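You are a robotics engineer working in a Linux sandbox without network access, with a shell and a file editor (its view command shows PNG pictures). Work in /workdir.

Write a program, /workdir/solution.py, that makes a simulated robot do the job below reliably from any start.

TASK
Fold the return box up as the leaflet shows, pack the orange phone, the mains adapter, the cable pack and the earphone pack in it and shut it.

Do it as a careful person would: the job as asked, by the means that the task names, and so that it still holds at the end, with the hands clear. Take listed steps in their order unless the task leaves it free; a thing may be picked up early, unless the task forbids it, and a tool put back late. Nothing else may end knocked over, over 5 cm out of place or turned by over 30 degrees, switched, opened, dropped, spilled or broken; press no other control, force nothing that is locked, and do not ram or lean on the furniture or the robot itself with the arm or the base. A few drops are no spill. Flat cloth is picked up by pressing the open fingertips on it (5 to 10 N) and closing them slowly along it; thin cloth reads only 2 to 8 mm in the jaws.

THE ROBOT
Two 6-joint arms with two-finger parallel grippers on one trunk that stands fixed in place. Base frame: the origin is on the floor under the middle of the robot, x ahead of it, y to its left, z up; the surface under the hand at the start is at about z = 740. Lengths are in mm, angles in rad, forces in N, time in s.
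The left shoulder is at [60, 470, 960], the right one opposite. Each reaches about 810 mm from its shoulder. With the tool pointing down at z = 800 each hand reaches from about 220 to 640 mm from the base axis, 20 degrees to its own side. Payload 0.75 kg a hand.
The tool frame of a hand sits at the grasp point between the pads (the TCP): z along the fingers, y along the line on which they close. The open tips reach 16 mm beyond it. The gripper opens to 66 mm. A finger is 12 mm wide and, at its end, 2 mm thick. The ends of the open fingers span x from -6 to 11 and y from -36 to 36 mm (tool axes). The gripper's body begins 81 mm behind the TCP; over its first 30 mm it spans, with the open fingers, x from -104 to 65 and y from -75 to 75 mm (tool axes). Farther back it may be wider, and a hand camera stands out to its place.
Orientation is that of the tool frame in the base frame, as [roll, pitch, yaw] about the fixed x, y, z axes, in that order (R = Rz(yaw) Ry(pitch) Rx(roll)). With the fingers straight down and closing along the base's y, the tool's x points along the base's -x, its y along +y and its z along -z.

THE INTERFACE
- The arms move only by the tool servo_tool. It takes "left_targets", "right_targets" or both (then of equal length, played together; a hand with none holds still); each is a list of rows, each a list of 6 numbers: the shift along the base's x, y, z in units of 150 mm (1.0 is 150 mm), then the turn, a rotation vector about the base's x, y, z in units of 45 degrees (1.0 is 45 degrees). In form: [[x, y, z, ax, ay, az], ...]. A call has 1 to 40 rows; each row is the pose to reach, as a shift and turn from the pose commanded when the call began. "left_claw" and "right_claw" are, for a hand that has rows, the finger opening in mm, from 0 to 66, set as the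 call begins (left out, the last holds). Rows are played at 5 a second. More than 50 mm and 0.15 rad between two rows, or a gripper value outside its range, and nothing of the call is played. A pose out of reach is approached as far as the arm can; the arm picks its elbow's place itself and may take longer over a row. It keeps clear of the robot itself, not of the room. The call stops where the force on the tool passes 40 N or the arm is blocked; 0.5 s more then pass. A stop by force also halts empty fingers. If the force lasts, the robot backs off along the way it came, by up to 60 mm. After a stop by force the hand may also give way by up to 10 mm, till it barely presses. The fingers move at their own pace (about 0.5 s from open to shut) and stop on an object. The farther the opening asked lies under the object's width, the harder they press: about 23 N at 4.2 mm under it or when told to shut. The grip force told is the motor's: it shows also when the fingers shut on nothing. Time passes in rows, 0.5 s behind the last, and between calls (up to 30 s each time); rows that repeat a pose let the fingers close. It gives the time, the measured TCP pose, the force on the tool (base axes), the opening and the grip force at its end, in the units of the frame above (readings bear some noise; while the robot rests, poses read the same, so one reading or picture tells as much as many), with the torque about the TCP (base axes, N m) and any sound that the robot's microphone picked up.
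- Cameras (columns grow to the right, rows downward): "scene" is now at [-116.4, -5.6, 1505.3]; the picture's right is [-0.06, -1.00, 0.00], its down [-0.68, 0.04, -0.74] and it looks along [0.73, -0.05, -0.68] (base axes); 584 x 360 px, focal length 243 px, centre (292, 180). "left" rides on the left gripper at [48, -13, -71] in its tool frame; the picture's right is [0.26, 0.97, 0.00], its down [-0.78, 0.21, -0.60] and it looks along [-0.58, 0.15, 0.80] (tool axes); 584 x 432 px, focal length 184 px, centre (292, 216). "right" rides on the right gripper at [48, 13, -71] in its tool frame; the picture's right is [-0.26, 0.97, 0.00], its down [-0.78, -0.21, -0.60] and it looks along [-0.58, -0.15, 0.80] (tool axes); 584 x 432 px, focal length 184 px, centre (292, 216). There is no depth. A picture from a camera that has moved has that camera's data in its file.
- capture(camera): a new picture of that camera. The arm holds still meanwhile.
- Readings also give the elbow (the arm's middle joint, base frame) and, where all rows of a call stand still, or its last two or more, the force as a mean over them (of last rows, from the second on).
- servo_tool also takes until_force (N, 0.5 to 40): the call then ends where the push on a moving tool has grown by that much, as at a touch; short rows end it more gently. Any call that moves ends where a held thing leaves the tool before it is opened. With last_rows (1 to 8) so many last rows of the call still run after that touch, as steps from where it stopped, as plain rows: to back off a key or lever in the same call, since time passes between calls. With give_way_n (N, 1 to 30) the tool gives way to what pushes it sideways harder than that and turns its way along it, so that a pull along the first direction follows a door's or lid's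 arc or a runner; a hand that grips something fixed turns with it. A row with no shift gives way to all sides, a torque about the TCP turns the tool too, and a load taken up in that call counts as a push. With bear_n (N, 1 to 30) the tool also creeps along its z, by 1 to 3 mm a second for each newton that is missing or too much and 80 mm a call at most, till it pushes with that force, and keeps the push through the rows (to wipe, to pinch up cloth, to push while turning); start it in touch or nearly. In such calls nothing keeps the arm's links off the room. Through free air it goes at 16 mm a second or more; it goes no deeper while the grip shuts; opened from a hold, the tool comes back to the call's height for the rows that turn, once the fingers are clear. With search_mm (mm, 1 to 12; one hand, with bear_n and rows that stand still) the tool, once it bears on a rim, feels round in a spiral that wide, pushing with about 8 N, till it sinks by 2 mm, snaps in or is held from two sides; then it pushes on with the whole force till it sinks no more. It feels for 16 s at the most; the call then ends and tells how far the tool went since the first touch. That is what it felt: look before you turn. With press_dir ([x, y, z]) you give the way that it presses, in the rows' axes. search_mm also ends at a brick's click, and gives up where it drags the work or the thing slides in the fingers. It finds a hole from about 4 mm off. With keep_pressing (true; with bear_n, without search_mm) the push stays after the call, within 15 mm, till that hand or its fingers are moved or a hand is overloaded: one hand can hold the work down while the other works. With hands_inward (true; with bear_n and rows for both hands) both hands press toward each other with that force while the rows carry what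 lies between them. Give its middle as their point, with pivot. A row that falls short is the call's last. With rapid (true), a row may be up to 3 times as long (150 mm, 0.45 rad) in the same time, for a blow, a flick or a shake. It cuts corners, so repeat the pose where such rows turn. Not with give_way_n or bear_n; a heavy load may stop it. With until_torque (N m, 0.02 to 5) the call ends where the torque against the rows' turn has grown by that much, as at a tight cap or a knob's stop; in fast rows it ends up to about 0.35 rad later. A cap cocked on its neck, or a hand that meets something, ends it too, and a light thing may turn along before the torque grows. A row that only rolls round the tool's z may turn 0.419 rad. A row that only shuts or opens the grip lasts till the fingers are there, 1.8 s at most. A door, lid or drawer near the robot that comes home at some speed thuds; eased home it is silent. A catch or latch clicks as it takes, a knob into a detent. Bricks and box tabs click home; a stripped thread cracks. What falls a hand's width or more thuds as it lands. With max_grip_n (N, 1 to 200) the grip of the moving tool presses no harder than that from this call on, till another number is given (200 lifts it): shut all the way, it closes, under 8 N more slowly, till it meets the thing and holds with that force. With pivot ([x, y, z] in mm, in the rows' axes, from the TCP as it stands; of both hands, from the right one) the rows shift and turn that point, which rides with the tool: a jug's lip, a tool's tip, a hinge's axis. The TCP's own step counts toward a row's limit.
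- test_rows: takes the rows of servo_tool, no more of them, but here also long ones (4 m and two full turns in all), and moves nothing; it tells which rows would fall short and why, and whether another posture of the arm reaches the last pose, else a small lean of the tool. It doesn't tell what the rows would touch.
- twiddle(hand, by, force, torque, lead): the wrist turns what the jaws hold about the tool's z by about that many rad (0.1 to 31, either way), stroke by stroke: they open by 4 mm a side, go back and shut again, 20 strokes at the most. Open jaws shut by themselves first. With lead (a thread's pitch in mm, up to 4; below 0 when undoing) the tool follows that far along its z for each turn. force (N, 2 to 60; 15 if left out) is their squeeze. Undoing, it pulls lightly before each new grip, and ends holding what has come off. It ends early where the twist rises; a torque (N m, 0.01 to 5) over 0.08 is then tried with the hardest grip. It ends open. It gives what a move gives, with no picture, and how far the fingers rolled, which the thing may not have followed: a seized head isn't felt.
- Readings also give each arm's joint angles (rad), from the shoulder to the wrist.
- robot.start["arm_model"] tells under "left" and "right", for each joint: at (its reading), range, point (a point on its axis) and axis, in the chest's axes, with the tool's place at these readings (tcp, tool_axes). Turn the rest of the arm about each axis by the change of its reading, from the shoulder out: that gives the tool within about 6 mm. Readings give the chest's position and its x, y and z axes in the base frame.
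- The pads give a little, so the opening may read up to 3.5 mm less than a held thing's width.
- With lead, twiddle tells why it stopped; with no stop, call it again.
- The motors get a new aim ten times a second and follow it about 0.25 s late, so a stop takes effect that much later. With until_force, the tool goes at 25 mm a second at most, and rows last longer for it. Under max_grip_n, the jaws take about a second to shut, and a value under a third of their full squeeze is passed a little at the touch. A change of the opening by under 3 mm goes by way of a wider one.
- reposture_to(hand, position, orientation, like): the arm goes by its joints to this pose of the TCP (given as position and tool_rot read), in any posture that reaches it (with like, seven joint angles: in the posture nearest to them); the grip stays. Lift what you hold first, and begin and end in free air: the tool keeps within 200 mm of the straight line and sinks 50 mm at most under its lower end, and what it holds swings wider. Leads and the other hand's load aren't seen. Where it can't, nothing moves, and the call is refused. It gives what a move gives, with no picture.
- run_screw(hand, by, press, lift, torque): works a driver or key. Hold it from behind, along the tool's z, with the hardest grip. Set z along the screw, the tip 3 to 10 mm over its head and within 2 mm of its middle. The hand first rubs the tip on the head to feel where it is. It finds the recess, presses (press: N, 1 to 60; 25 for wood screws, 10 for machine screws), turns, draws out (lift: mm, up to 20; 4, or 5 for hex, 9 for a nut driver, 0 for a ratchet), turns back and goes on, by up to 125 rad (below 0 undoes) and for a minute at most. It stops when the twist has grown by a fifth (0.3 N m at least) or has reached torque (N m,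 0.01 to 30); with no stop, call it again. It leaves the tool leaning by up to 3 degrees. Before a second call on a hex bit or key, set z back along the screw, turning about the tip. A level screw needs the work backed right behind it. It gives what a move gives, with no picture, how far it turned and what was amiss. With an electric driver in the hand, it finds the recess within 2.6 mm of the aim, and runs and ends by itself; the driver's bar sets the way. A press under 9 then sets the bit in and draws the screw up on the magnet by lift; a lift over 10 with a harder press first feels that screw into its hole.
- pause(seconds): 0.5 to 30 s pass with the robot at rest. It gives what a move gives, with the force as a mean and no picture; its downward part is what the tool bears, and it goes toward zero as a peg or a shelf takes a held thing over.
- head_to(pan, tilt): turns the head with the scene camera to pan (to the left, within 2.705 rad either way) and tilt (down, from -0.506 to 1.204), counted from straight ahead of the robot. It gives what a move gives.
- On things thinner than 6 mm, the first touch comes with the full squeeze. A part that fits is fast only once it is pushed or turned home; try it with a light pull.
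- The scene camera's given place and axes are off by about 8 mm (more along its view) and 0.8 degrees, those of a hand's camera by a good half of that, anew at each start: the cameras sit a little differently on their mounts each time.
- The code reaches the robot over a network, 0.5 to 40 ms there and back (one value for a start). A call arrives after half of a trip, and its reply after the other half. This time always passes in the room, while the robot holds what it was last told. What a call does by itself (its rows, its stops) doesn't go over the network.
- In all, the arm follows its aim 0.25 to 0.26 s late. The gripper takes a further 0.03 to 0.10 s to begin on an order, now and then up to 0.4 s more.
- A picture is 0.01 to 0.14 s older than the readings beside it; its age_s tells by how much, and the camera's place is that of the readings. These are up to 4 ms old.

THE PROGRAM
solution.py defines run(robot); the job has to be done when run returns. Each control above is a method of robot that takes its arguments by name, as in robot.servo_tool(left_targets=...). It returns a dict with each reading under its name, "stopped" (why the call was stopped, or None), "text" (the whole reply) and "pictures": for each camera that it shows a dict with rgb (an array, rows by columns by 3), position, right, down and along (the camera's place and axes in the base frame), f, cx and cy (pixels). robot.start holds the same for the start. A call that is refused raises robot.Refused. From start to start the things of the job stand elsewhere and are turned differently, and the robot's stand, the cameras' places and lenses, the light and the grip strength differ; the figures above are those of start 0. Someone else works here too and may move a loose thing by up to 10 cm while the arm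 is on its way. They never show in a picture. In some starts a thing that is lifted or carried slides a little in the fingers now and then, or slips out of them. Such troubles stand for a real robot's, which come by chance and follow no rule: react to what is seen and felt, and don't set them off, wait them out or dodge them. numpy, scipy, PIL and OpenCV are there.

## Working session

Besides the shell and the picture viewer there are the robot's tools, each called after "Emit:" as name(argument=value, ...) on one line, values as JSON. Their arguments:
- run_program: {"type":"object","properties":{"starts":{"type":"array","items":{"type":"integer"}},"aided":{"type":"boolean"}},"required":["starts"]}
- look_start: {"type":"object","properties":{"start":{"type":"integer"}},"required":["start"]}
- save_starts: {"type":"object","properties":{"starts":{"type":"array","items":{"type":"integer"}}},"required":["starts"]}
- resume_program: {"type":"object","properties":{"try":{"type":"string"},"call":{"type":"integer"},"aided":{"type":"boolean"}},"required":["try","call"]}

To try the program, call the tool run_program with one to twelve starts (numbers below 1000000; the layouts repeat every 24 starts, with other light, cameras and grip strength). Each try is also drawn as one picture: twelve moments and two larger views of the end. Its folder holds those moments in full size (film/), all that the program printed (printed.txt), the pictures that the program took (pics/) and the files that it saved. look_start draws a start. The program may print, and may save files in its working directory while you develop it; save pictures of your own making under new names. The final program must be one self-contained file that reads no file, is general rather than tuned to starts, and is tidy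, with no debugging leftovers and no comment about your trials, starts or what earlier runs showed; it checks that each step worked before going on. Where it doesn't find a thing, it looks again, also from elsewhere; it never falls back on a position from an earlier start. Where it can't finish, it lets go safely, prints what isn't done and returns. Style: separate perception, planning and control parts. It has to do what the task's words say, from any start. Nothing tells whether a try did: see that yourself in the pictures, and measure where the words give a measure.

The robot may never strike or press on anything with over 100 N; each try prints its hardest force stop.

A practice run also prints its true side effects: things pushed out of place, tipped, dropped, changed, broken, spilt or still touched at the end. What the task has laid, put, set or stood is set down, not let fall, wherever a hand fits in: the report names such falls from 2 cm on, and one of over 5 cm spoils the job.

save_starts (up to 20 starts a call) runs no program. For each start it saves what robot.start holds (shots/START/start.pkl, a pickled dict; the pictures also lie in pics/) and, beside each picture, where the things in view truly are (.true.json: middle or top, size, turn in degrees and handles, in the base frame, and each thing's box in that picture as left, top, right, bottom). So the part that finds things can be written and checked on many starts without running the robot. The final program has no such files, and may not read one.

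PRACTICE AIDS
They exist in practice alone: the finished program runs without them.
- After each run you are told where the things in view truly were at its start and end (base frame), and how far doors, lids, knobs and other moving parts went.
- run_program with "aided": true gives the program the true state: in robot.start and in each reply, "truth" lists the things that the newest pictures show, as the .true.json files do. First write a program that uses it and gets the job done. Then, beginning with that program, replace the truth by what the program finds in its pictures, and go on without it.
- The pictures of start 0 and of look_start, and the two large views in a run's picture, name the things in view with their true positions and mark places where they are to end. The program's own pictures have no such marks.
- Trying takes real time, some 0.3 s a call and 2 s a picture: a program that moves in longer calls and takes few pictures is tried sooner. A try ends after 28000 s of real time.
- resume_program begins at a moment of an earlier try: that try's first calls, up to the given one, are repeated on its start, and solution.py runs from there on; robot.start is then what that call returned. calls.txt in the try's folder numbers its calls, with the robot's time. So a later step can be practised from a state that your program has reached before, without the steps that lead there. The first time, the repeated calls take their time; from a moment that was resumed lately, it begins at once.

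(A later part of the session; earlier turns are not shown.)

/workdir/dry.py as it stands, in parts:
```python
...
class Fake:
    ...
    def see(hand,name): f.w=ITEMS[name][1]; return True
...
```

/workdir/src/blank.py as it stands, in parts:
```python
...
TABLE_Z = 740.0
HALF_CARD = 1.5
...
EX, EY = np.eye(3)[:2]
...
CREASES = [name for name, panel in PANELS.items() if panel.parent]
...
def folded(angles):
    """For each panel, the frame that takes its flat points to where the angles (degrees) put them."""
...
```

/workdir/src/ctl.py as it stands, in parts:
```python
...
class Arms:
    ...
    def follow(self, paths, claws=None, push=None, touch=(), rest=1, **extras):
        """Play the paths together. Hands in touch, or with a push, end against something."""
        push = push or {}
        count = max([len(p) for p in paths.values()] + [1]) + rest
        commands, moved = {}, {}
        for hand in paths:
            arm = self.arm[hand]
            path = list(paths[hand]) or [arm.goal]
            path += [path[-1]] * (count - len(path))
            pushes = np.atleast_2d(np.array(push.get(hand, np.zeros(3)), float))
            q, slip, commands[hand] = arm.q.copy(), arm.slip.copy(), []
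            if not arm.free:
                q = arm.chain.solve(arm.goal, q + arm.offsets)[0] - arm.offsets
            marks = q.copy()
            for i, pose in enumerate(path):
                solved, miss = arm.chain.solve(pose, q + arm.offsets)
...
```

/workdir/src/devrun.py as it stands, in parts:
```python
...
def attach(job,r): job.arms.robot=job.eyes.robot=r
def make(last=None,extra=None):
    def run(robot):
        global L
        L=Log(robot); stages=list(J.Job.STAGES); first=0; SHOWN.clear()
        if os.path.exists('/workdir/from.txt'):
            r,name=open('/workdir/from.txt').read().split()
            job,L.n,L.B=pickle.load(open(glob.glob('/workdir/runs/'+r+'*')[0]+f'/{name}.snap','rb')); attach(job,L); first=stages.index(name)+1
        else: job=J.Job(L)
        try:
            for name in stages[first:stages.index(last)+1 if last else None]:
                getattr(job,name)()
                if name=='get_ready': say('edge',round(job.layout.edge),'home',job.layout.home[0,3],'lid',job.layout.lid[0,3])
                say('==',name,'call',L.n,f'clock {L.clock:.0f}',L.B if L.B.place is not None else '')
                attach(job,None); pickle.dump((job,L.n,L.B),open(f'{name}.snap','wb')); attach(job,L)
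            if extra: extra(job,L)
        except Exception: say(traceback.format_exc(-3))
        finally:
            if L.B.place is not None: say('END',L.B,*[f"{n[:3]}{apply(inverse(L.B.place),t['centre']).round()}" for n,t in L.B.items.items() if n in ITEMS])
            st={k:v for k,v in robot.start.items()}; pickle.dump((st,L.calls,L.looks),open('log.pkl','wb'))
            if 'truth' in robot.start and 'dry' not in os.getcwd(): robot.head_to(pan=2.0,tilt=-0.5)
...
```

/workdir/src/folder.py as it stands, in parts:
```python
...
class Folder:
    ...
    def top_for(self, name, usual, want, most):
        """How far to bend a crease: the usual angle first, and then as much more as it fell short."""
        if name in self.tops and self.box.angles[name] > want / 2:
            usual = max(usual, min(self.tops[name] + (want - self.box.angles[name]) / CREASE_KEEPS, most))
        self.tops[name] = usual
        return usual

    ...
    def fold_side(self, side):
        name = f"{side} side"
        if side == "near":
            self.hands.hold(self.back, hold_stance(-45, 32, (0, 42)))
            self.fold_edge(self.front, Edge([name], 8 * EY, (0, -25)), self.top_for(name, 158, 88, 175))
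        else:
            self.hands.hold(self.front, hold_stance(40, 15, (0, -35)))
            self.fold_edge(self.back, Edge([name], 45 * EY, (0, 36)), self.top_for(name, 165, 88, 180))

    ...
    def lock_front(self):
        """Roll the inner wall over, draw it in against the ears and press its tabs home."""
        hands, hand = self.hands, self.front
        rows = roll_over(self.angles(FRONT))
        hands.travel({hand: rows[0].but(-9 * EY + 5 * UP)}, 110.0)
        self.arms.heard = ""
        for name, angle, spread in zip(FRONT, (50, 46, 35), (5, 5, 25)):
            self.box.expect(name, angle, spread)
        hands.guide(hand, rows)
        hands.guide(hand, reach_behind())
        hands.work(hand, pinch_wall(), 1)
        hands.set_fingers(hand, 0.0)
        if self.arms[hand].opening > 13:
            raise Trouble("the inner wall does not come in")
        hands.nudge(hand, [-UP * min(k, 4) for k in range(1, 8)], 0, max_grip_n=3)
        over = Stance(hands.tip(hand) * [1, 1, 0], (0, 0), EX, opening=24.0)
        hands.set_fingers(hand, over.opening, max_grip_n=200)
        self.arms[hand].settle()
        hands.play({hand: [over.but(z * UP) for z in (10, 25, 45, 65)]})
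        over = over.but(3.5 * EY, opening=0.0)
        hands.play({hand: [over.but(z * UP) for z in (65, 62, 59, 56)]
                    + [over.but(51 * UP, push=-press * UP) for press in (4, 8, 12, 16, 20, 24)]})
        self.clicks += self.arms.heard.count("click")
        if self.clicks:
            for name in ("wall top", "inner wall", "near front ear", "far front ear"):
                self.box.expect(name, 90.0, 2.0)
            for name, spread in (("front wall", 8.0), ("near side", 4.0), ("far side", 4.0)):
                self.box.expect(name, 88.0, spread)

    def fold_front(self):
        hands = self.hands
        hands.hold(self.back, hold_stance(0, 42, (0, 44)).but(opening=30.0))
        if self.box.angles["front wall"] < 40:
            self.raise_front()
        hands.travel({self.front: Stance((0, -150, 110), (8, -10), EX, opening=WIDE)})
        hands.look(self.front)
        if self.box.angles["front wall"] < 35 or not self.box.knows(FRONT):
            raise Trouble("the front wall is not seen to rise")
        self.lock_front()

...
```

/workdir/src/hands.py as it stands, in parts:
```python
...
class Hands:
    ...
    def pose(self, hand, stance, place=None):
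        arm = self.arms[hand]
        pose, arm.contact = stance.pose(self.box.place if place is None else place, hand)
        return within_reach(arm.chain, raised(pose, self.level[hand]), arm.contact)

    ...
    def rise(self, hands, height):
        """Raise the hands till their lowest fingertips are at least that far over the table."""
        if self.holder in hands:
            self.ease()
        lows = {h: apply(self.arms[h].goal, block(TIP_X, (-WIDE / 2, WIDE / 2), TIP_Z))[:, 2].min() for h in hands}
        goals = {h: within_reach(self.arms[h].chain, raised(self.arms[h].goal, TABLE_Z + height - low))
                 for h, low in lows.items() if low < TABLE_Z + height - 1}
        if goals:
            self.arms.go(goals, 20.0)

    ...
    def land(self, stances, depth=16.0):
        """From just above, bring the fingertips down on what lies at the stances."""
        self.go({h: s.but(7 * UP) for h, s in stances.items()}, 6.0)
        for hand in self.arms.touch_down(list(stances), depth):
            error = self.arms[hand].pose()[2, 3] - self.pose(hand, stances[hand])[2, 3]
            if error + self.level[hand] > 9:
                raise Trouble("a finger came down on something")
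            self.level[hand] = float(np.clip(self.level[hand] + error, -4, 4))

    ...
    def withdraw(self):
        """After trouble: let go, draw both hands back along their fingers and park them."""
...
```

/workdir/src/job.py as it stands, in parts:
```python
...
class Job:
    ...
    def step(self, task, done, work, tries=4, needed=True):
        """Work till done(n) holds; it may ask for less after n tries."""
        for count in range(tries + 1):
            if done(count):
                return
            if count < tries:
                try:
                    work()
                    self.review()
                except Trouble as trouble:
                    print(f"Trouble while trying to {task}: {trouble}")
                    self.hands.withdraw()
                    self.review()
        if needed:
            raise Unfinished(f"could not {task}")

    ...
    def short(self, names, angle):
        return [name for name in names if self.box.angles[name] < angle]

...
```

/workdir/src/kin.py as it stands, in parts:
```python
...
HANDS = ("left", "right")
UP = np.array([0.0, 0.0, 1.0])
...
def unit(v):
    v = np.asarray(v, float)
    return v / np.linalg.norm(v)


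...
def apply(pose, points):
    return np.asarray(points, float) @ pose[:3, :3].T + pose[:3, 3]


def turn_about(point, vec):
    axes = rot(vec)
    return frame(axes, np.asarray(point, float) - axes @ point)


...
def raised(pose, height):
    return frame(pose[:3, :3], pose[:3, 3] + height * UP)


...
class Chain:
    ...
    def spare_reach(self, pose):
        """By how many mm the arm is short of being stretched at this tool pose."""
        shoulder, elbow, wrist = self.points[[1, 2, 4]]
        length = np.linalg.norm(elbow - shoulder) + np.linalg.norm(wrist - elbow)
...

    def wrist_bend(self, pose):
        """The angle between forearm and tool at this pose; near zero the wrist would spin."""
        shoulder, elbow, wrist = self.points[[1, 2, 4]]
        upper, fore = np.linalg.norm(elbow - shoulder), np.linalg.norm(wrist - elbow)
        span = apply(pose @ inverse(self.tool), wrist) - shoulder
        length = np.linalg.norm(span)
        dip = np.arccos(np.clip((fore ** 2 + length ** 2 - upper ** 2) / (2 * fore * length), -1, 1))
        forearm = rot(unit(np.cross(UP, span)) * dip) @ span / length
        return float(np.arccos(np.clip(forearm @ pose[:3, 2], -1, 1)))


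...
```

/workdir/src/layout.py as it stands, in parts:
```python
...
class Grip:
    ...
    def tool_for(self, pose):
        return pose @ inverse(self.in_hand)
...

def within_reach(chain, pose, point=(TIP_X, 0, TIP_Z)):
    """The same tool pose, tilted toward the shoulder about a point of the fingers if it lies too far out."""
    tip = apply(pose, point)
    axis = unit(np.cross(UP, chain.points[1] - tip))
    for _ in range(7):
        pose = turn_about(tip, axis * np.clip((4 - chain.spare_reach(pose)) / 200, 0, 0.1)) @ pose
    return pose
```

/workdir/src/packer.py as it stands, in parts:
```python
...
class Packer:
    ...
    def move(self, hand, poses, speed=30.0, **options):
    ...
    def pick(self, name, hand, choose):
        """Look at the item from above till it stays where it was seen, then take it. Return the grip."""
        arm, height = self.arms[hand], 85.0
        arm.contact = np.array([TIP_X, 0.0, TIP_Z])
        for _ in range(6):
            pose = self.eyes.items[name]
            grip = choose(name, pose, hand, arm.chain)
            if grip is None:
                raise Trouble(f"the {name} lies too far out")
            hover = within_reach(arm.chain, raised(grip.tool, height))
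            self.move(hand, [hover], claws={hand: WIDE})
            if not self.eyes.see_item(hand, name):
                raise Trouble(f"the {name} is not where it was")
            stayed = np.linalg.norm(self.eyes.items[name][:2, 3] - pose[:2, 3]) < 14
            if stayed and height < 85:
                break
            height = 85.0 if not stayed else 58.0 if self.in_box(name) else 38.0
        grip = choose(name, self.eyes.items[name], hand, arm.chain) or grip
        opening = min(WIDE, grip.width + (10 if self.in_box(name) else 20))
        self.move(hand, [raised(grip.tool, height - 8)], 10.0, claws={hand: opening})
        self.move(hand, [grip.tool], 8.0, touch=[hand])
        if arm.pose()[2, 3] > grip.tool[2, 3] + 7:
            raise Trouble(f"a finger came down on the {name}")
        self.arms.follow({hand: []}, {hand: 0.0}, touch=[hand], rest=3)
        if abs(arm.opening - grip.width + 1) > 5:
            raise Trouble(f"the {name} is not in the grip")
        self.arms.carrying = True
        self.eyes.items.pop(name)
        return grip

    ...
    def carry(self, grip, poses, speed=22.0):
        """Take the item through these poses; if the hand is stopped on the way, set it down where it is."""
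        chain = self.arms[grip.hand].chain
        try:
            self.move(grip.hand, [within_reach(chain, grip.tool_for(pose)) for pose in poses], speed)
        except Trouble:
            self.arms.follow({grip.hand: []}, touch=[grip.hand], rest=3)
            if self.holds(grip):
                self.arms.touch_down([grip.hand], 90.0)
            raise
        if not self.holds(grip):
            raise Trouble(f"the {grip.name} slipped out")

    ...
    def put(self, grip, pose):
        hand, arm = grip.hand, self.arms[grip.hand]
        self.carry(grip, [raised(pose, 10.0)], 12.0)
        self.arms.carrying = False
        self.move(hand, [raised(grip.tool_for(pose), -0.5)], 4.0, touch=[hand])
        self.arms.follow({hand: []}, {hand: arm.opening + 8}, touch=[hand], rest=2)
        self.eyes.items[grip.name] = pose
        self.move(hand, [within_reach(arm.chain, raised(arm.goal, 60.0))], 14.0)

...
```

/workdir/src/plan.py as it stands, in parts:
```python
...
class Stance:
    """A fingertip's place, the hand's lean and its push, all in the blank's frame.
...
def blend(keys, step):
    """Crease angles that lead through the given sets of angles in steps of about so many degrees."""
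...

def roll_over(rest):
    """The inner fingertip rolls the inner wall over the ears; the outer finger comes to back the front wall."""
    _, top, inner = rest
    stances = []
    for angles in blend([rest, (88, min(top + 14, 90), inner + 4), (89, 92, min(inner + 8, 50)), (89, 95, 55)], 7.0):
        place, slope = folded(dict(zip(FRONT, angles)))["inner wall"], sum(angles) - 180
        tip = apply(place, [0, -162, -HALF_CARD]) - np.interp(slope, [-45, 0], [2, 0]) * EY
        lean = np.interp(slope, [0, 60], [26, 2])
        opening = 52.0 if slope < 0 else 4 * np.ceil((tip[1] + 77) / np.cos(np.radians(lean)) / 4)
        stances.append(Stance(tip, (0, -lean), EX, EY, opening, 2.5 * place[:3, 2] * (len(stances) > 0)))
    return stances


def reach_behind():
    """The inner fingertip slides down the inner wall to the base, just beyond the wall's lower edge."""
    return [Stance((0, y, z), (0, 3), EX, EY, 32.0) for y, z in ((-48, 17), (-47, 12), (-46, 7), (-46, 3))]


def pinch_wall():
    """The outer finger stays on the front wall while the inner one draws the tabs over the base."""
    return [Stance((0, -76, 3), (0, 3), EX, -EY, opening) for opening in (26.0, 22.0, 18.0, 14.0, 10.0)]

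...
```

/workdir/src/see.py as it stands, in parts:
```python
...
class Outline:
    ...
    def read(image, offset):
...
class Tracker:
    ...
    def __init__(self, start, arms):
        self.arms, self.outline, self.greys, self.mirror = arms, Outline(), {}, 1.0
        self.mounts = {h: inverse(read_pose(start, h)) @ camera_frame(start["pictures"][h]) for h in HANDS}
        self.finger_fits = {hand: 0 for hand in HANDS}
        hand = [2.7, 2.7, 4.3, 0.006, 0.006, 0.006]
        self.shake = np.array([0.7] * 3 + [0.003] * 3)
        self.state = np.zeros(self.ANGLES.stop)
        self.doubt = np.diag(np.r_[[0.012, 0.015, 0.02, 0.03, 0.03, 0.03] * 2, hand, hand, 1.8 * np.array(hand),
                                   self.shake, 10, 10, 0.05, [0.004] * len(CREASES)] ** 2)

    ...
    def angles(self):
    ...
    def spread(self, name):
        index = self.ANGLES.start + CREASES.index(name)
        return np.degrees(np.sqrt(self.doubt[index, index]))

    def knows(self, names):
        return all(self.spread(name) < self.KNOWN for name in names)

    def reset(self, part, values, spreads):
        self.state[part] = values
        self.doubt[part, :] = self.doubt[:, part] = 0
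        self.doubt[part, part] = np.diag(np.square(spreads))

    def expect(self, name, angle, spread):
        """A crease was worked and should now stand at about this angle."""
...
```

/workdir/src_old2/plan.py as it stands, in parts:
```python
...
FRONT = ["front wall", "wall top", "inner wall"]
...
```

```bash
cd /workdir && python - <<'E'
import re
def sub(f,a,b,n=1):
    s=open(f).read(); assert s.count(a)>=1,(f,a); assert n!=1 or s.count(a)==1,(f,a,s.count(a)); open(f,'w').write(s.replace(a,b))
s=open('src/layout.py').read(); s=s[:s.index('\n\ndef within_reach')]; open('src/layout.py','w').write(s)
sub('src/kin.py','''    def wrist_bend(self, pose):''','''    def within_reach(self, pose, point):
        """The same tool pose, tilted toward the shoulder about a point of the fingers if it lies too far out."""
        tip = apply(pose, point)
        for _ in range(7):
            lack = 4 - self.spare_reach(pose)
            if lack < 0.1:
                break
            pose = turn_about(tip, unit(np.cross(UP, self.points[1] - tip)) * min(lack / 200, 0.1)) @ pose
        return pose

    def wrist_bend(self, pose):''')
sub('src/ctl.py','path = list(paths[hand]) or [arm.goal]','path = [arm.chain.within_reach(pose, arm.contact) for pose in paths[hand]] or [arm.goal]')
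sub('src/hands.py','return within_reach(arm.chain, raised(pose, self.level[hand]), arm.contact)','return raised(pose, self.level[hand])')
sub('src/hands.py','''        goals = {h: within_reach(self.arms[h].chain, raised(self.arms[h].goal, TABLE_Z + height - low))
                 for h, low in lows.items() if low < TABLE_Z + height - 1}''','''        goals = {h: raised(self.arms[h].goal, TABLE_Z + height - low) for h, low in lows.items() if low < TABLE_Z + height - 1}''')
sub('src/hands.py','''            error = self.arms[hand].pose()[2, 3] - self.pose(hand, stances[hand])[2, 3]
''','''            wanted = self.pose(hand, stances[hand])
            error = (apply(self.arms[hand].pose(), self.arms[hand].contact) - apply(wanted, self.arms[hand].contact))[2]
''')
sub('src/packer.py','hover = within_reach(arm.chain, raised(grip.tool, height))\n            self.move(hand, [hover],','self.move(hand, [raised(grip.tool, height)],')
sub('src/packer.py','        chain = self.arms[grip.hand].chain\n','')
sub('src/packer.py','[within_reach(chain, grip.tool_for(pose)) for pose in poses]','[grip.tool_for(pose) for pose in poses]')
sub('src/packer.py','[within_reach(arm.chain, raised(arm.goal, 60.0))]','[raised(arm.goal, 60.0)]')
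s=open('src/plan.py').read(); a=s.index('def roll_over'); b=s.index('def reach_behind')
s=s[:a]+'''def roll_over(rest):
    """The inner fingertip rolls the inner wall over the ears; the outer finger comes to back the front wall.

    It first bears close by the inner wall's crease, so that the wall top's crease is the one to give.
    """
    wall, top = rest[0], min(0.4 * (rest[1] + rest[2]), 15.0)
    inner = rest[1] + rest[2] - top
    close, stances = np.interp(inner, [20, 60], [6, 2]), []
    keys = [(wall, top, inner, close), (88, top + 6, inner, close), (89, 86, inner + 2, close),
            (89, 92, min(inner + 8, 50), 32), (89, 95, 55, 32)]
    for *angles, radius in blend(keys, 8.0):
        place, slope = folded(dict(zip(FRONT, angles)))["inner wall"], sum(angles) - 180
        tip = apply(place, [0, -130 - radius, -HALF_CARD]) - np.interp(slope, [-45, 0], [2, 0]) * EY
        lean = np.interp(slope, [0, 60], [26, 2]) if radius > 31 else 26.0
        opening = 52.0 if radius < 31 or slope < 0 else 4 * np.ceil((tip[1] + 77) / np.cos(np.radians(lean)) / 4)
        force = 85 / (radius + 7) if angles[0] > 86 else 2.5 * (len(stances) > 0)
        stances.append(Stance(tip, (0, -lean), EX, EY, opening, force * place[:3, 2]))
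    return stances


'''+s[b:]
open('src/plan.py','w').write(s)
sub('src/folder.py','self.top_for(name, 158, 88, 175)','self.top_for(name, 151, 86, 170)')
sub('src/folder.py','zip(FRONT, (50, 46, 35), (5, 5, 25))','zip(FRONT, (50, 35, 45), (8, 5.9, 25))')
sub('src/folder.py','or not self.box.knows(FRONT):','or not self.box.knows(FRONT[:1]):')
sub('src/see.py','''        index = self.ANGLES.start + CREASES.index(name)
        self.reset(slice(index, index + 1), np.radians(angle), np.radians([spread]))
''','''        index = self.ANGLES.start + CREASES.index(name)
        if self.knows([name]):
            self.last_known[name] = self.angles[name]
        self.reset(slice(index, index + 1), np.radians(angle), np.radians([spread]))

    def mistrust(self):
        """The work was broken off: the creases that were not seen since may still be as they were."""
        for name, angle in self.angles.items():
            if not self.knows([name]):
                former = self.last_known[name]
                self.expect(name, (angle + former) / 2, max(abs(angle - former) / 4 + 8, self.spread(name)))
''')
sub('src/see.py','''        self.finger_fits = {hand: 0 for hand in HANDS}
''','''        self.finger_fits, self.last_known = {hand: 0 for hand in HANDS}, {name: 0.0 for name in CREASES}
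''')
sub('src/job.py','''                    self.hands.withdraw()
''','''                    self.box.mistrust()
                    self.hands.withdraw()
''')
sub('src/job.py','if self.box.angles[name] < angle]','if self.box.angles[name] < angle or not self.box.knows([name])]')
sub('src/devrun.py',"attach(job,L); first=","attach(job,L); job.box.__dict__.setdefault('last_known',job.box.angles); first=")
E
cat > solution.py <<'E'
import sys; sys.path.insert(0,'/workdir/src')
import devrun
run=devrun.make()
E
cat dry.py | head -60; timeout 300 python dry.py 0 2>&1 | tail -30
```

```text
import sys,pickle,runpy,os,json; sys.path.insert(0,'/workdir/src')
from job import *; import ctl, traceback, job as J
from clash import hand_gap
np.set_printoptions(precision=2,suppress=True,linewidth=200)
def where(): return '>'.join([f.name for f in traceback.extract_stack() if f.filename.endswith(('folder.py','packer.py','hands.py'))])
class Fake:
    class Refused(Exception): pass
    def __init__(s,start):
        s.start=start; s.r=dict(start); s.arm={h:ctl.Arm(start,h) for h in HANDS}; s.n=0; s.w=None
        s.cmd={h:s.arm[h].told for h in HANDS}; s.q={h:s.arm[h].q for h in HANDS}; s.lo={h:[] for h in HANDS}; s.warn={}
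    def note(s,kind,v):
        k=(kind,where()); s.warn[k]=min(s.warn.get(k,1e9),v)
    def servo_tool(s,**k):
        s.n+=1; r=dict(s.r); r['stopped']=None; r['heard']='click'
        n=len(k.get('left_targets',k.get('right_targets')))
        for i in sorted(set(list(range(0,n,2))+[n-1])):
            T=[displaced(s.cmd[h],np.array(k[h+'_targets'][i])*ctl.ROW_UNITS) if h+'_targets' in k else s.cmd[h] for h in HANDS]
            w=[k.get(h+'_claw',r[h+'_gripper_width']) for h in HANDS]
            if np.linalg.norm(T[0][:3,3]-T[1][:3,3])<300 and (g:=hand_gap(T[0],w[0],T[1],w[1]))<25: s.note('gap',g)
            for h,P in zip(HANDS,T):
                c=s.arm[h].chain
                if h+'_targets' not in k: continue
                if c.spare_reach(P)<8: s.note('reach '+h,c.spare_reach(P))
                if c.wrist_bend(P)<.2: s.note('bend '+h,c.wrist_bend(P))
        for h in HANDS:
            if h+'_targets' not in k: continue
            c0=s.cmd[h]; a=s.arm[h]; rows=k[h+'_targets']; assert 1<=len(rows)<=40
            for row in rows:
                s.cmd[h]=displaced(c0,np.array(row)*ctl.ROW_UNITS); s.q[h],_=a.chain.solve(s.cmd[h],s.q[h]); s.lo[h].append(s.q[h])
            q=s.q[h]+a.weight_torques(s.q[h])[0]*np.array([0,2.9,1.5,10,10,0])*1e-3
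            P=a.chain.forward(q)[0]; r[h+'_position']=list(P[:3,3]); r[h+'_tool_rot']=list(Rotation.from_matrix(P[:3,:3]).as_euler('xyz')); r[h+'_joint angles']=list(np.insert(q,2,0)); r[h+'_contact_force']=[0,0,23]
            if h+'_claw' in k:
                wh=where(); r[h+'_gripper_width']=k[h+'_claw'] or (9 if 'grip_wall' in wh or 'lock_front' in wh else s.w if 'pick' in wh else 36 if 'prise' in wh else 0)
        s.r=r; return r
    def capture(s,camera): return s.start
    def pause(s,seconds): return s.r
    def head_to(s,**k): return s.r
def dry(n):
    st=pickle.load(open(f'/workdir/shots/{n}/start.pkl','rb')); f=Fake(st); job=Job(f); e=job.eyes; T={}
    for c in('scene','left','right'): T.update({t['name']:t for t in json.load(open(f'/workdir/shots/{n}/pics/000_{c}.true.json'))['things']})
    e.find_blank(); e.read_table()
    e.items={k:upright(*t['centre'][:2],np.radians(t['yaw']+90*(t['size'][1]>t['size'][0])),TABLE_Z) for k,t in T.items() if k in ITEMS}
    def known(*a):
        for k in CREASES: e.box.expect(k,e.box.angles[k],1.)
        return True
    def see(hand,name): f.w=ITEMS[name][1]; return True
    e.find_blank=e.look=e.find_box=known; e.see_item=see; e.see_held=lambda *a:None; job.find_loose_items=lambda:None
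    ex=e.box.expect; e.box.expect=lambda k,a,s: ex(k,a*(1.6 if 'prise' in where() else 1)+(18 if where().endswith('shut') and s>10 else 0),s)
    put=job.packer.put
    def p(g,pose):
        if pose[2,3]<741: print('  aside',g.name,g.item[:2,3].round(),'->',pose[:2,3].round(),'lean',np.degrees(np.arccos(-g.tool[2,2])).round())
        put(g,pose)
    job.packer.put=p
    try:
        for s in (job.STAGES if len(sys.argv)<5 else ('get_ready','make_room')): getattr(job,s)()
    except Unfinished as x: print('UNFINISHED',x)
    print(n,f.n,'calls edge',round(job.layout.edge),'home',job.layout.home[0,3],'lid',job.layout.lid[0,3],'q5',[np.abs(np.array(f.lo[h])[:,5]).max().round(2) for h in HANDS])
    for k,v in f.warn.items(): print('    ',*k,round(v,2))
for n in sys.argv[1:]: dry(n)
  aside cable pack [ 383. -351.] -> [ 490. -388.] lean 8.0
0 611 calls edge 247 home 414.0 lid 400.0 q5 [np.float64(2.43), np.float64(2.6)]
     gap fold_side>fold_edge>play 13.93
     reach left fold_front_ears>square_side>travel 7.93
     reach left park>rise 6.47
     gap fold_front>lock_front>guide>play 20.4
     gap fold_front>lock_front>work>play 21.31
     gap crease_flap>fold_edge>lift_edge>prise>work>play 3.56
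     gap crease_flap>fold_edge>lift_edge>prise>nudge 4.4
     gap crease_flap>fold_edge>lift_edge>prise>set_fingers>nudge 4.4
     gap crease_flap>fold_edge>lift_edge>prise>go 14.31
     gap crease_flap>fold_edge>play 15.54
     gap raise_back>work>play 23.56
     gap raise_back>play 23.56
     gap shut>tuck_flap>go 5.91
```

Emit:
run_program(starts=[0,9,14], aided=true)

```text
start 0: the program ran to its end; ended at 578 s after 412 calls; force stops 0; side effects: none; picture: runs/075_start0/film.png
truly, at the start (base frame, mm): return box middle [408.0, 26.0, 741.0], turned 165.0 degrees; orange phone middle [404.0, 377.0, 748.0], turned 114.0 degrees; return box inside top [408.0, 24.0, 743.0], turned 165.0 degrees; mains adapter middle [635.0, 276.0, 751.0], turned 11.0 degrees; cable pack middle [383.0, -351.0, 750.0], turned -24.0 degrees; earphone pack middle [629.0, -350.0, 749.0], turned 174.0 degrees; return box right front ear middle [314.0, 154.0, 741.0], turned to -0.0 degrees (shut 90.0, open 0.0); return box right side middle [288.0, 57.0, 741.0], turned to 0.0 degrees (shut 90.0, open 0.0); return box front wall middle [433.0, 122.0, 741.0], turned to -0.0 degrees (shut 90.0, open 0.0); return box wall top middle [440.0, 149.0, 741.0], turned to -0.0 degrees (shut 90.0, open 0.0); return box inner wall middle [447.0, 175.0, 741.0], turned to -0.0 degrees (shut 90.0, open 0.0); return box lid middle [359.0, -160.0, 741.0], turned to -0.0 degrees (shut 90.0, open 0.0); return box right lid wing middle [249.0, -134.0, 741.0], turned to 0.0 degrees (shut 90.0, open 0.0); return box lid flap middle [337.0, -246.0, 741.0], turned to 0.0 degrees (shut 90.0, open 0.0); return box right back ear middle [264.0, -38.0, 741.0], turned to 0.0 degrees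 (shut 90.0, open 0.0); return box back wall middle [383.0, -70.0, 741.0], turned to -0.0 degrees (shut 90.0, open 0.0)
truly, at the end (base frame, mm): return box middle [431.0, -12.0, 741.0], turned 176.0 degrees; orange phone middle [404.0, 377.0, 748.0], turned 114.0 degrees; return box inside top [431.0, -14.0, 743.0], turned 176.0 degrees; mains adapter middle [635.0, 276.0, 751.0], turned 11.0 degrees; cable pack middle [336.0, -379.0, 750.0], turned -24.0 degrees; earphone pack middle [629.0, -350.0, 749.0], turned 174.0 degrees; return box lid flap middle [413.0, -293.0, 742.0], turned to 0.1 degrees (shut 90.0, open 0.0); return box right lid wing middle [306.0, -200.0, 742.0], turned to 0.1 degrees (shut 90.0, open 0.0); return box lid middle [419.0, -204.0, 742.0], turned to 0.0 degrees (shut 90.0, open 0.0); return box left lid wing middle [532.0, -214.0, 742.0], turned to 0.2 degrees (shut 90.0, open 0.0); return box right back ear middle [338.0, -77.0, 777.0], turned to 89.7 degrees (shut 90.0, open 0.0); return box back wall middle [425.0, -111.0, 741.0], turned to -0.0 degrees (shut 90.0, open 0.0); return box inner wall middle [436.0, 66.0, 818.0], turned to 3.1 degrees (shut 90.0, open 0.0); return box wall top middle [436.0, 74.0, 792.0], turned to 31.2 degrees (shut 90.0, open 0.0); return box left back ear middle [515.0, -89.0, 777.0], turned to 89.2 degrees (shut 90.0, open 0.0); return box front wall middle [436.0, 69.0, 765.0], turned to 74.2 degrees (shut 90.0, open 0.0)
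truly, parts that move: return box right front ear turns from 90 (shut) to 0 (open) degrees: -0 at the start, -24.1 to 161.2 on the way, 94 at the end; return box right side turns from 90 (shut) to 0 (open) degrees: 0 at the start, 0 to 145 on the way, 57.8 at the end; return box front wall turns from 90 (shut) to 0 (open) degrees: -0 at the start, -0.1 to 130.2 on the way, 74.2 at the end; return box wall top turns from 90 (shut) to 0 (open) degrees: -0 at the start, -0 to 62.2 on the way, 31.2 at the end; return box inner wall turns from 90 (shut) to 0 (open) degrees: -0 at the start, -0 to 15.6 on the way, 3.1 at the end; return box lid turns from 90 (shut) to 0 (open) degrees: -0 at the start, -0.2 to 0.1 on the way, 0 at the end; return box right lid wing turns from 90 (shut) to 0 (open) degrees: 0 at the start, 0 to 0.1 on the way, 0.1 at the end; return box lid flap turns from 90 (shut) to 0 (open) degrees: 0 at the start, 0 to 0.2 on the way, 0.1 at the end

start 9: the program ran to its end; ended at 578 s after 412 calls; force stops 2, the hardest at 40 N; side effects: none; picture: runs/075_start9/film.png
truly, at the start (base frame, mm): return box middle [463.0, -105.0, 741.0], turned 2.0 degrees; orange phone middle [497.0, 301.0, 748.0], turned 38.0 degrees; return box inside top [463.0, -103.0, 743.0], turned 2.0 degrees; mains adapter middle [315.0, 342.0, 751.0], turned 132.0 degrees; cable pack middle [650.0, -376.0, 750.0], turned 33.0 degrees; earphone pack middle [321.0, -376.0, 749.0], turned -45.0 degrees; return box left lid wing middle [343.0, 87.0, 741.0], turned to 0.0 degrees (shut 90.0, open 0.0); return box left back ear middle [336.0, -11.0, 741.0], turned to 0.0 degrees (shut 90.0, open 0.0); return box lid middle [456.0, 88.0,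 741.0], turned to 0.0 degrees (shut 90.0, open 0.0); return box lid flap middle [453.0, 177.0, 741.0], turned to 0.0 degrees (shut 90.0, open 0.0); return box back wall middle [460.0, -6.0, 741.0], turned to -0.0 degrees (shut 90.0, open 0.0); return box left side middle [340.0, -109.0, 741.0], turned to 0.0 degrees (shut 90.0, open 0.0); return box left front ear middle [343.0, -209.0, 741.0], turned to -0.0 degrees (shut 90.0, open 0.0); return box right lid wing middle [569.0, 95.0, 741.0], turned to 0.0 degrees (shut 90.0, open 0.0); return box wall top middle [468.0, -231.0, 741.0], turned to -0.0 degrees (shut 90.0, open 0.0); return box front wall middle [467.0, -203.0, 741.0], turned to -0.0 degrees (shut 90.0, open 0.0)
truly, at the end (base frame, mm): return box middle [400.0, 50.0, 741.0], turned 3.0 degrees; return box inside top [400.0, 52.0, 743.0], turned 3.0 degrees; cable pack middle [650.0, -376.0, 750.0], turned 33.0 degrees; earphone pack middle [321.0, -376.0, 749.0], turned -45.0 degrees; return box lid middle [391.0, 242.0, 742.0], turned to 0.0 degrees (shut 90.0, open 0.0); return box right lid wing middle [503.0, 251.0, 742.0], turned to 0.1 degrees (shut 90.0, open 0.0); return box back wall middle [395.0, 149.0, 741.0], turned to 0.0 degrees (shut 90.0, open 0.0); return box left back ear middle [321.0, 117.0, 770.0], turned to 89.9 degrees (shut 90.0, open 0.0); return box right back ear middle [472.0, 125.0, 770.0], turned to 89.5 degrees (shut 90.0, open 0.0); return box inner wall middle [405.0, -51.0, 812.0], turned to 9.5 degrees (shut 90.0, open 0.0); return box wall top middle [405.0, -53.0, 785.0], turned to 31.8 degrees (shut 90.0, open 0.0); return box left side middle [297.0, 45.0, 766.0], turned to 80.6 degrees (shut 90.0, open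 0.0)
truly, parts that move: return box left lid wing turns from 90 (shut) to 0 (open) degrees: 0 at the start, 0 to 0.2 on the way, 0.1 at the end; return box left back ear turns from 90 (shut) to 0 (open) degrees: 0 at the start, -27.9 to 156.2 on the way, 89.9 at the end; return box lid turns from 90 (shut) to 0 (open) degrees: 0 at the start, -0.3 to 0.1 on the way, 0 at the end; return box lid flap turns from 90 (shut) to 0 (open) degrees: 0 at the start, 0 to 0.3 on the way, 0.2 at the end; return box back wall turns from 90 (shut) to 0 (open) degrees: -0 at the start, -0.8 to 1.3 on the way, 0 at the end; return box left side turns from 90 (shut) to 0 (open) degrees: 0 at the start, 0 to 146.9 on the way, 80.6 at the end; return box left front ear turns from 90 (shut) to 0 (open) degrees: -0 at the start, -27.9 to 149 on the way, 85.7 at the end; return box right lid wing turns from 90 (shut) to 0 (open) degrees: 0 at the start, 0 to 0.2 on the way, 0.1 at the end

start 14: the program ran to its end; ended at 1045 s after 734 calls; force stops 0; side effects: none; picture: runs/075_start14/film.png
truly, at the start (base frame, mm): return box middle [466.0, 14.0, 741.0], turned 176.0 degrees; orange phone middle [505.0, 328.0, 748.0], turned -56.0 degrees; return box inside top [466.0, 12.0, 743.0], turned 176.0 degrees; mains adapter middle [366.0, 284.0, 751.0], turned -82.0 degrees; cable pack middle [621.0, -261.0, 750.0], turned -107.0 degrees; earphone pack middle [500.0, -359.0, 749.0], turned 30.0 degrees; return box right front ear middle [349.0, 122.0, 741.0], turned to -0.0 degrees (shut 90.0, open 0.0); return box right back ear middle [336.0, -76.0, 741.0], turned to 0.0 degrees (shut 90.0, open 0.0); return box right side middle [342.0, 22.0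, 741.0], turned to 0.0 degrees (shut 90.0, open 0.0); return box right lid wing middle [340.0, -173.0, 741.0], turned to 0.0 degrees (shut 90.0, open 0.0); return box front wall middle [472.0, 113.0, 741.0], turned to -0.0 degrees (shut 90.0, open 0.0); return box wall top middle [474.0, 141.0, 741.0], turned to -0.0 degrees (shut 90.0, open 0.0); return box back wall middle [459.0, -84.0, 741.0], turned to -0.0 degrees (shut 90.0, open 0.0); return box inner wall middle [476.0, 168.0, 741.0], turned to -0.0 degrees (shut 90.0, open 0.0); return box lid middle [453.0, -178.0, 741.0], turned to 0.0 degrees (shut 90.0, open 0.0); return box lid flap middle [447.0, -267.0, 741.0], turned to 0.0 degrees (shut 90.0, open 0.0)
truly, at the end (base frame, mm): return box middle [400.0, -3.0, 741.0], turned -105.0 degrees; orange phone middle [377.0, -28.0, 751.0], turned 166.0 degrees; mains adapter middle [397.0, 57.0, 754.0], turned 165.0 degrees; cable pack middle [430.0, -54.0, 753.0], turned -108.0 degrees; earphone pack middle [444.0, 24.0, 752.0], turned 74.0 degrees; return box right lid wing middle [519.0, -128.0, 840.0], turned to 100.7 degrees (shut 90.0, open 0.0); return box right side middle [375.0, -99.0, 766.0], turned to 88.9 degrees (shut 90.0, open 0.0); return box left front ear middle [349.0, 83.0, 767.0], turned to 89.6 degrees (shut 90.0, open 0.0); return box left side middle [425.0, 94.0, 766.0], turned to 88.9 degrees (shut 90.0, open 0.0); return box right back ear middle [451.0, -90.0, 766.0], turned to 90.0 degrees (shut 90.0, open 0.0)
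truly, parts that move: return box right front ear turns from 90 (shut) to 0 (open) degrees: -0 at the start, -27.9 to 150.4 on the way, 89.6 at the end; return box right back ear turns from 90 (shut) to 0 (open) degrees: 0 at the start, -27.9 to 156.4 on the way, 90 at the end; return box right side turns from 90 (shut) to 0 (open) degrees: 0 at the start, -0.3 to 146.9 on the way, 88.9 at the end; return box right lid wing turns from 90 (shut) to 0 (open) degrees: 0 at the start, 0 to 172 on the way, 100.7 at the end; return box front wall turns from 90 (shut) to 0 (open) degrees: -0 at the start, -0.1 to 90.8 on the way, 89.5 at the end; return box wall top turns from 90 (shut) to 0 (open) degrees: -0 at the start, -0 to 98.6 on the way, 82.7 at the end; return box back wall turns from 90 (shut) to 0 (open) degrees: -0 at the start, -0.9 to 43.7 on the way, 41.5 at the end; return box inner wall turns from 90 (shut) to 0 (open) degrees: -0 at the start, -0 to 108.8 on the way, 96.4 at the end
```

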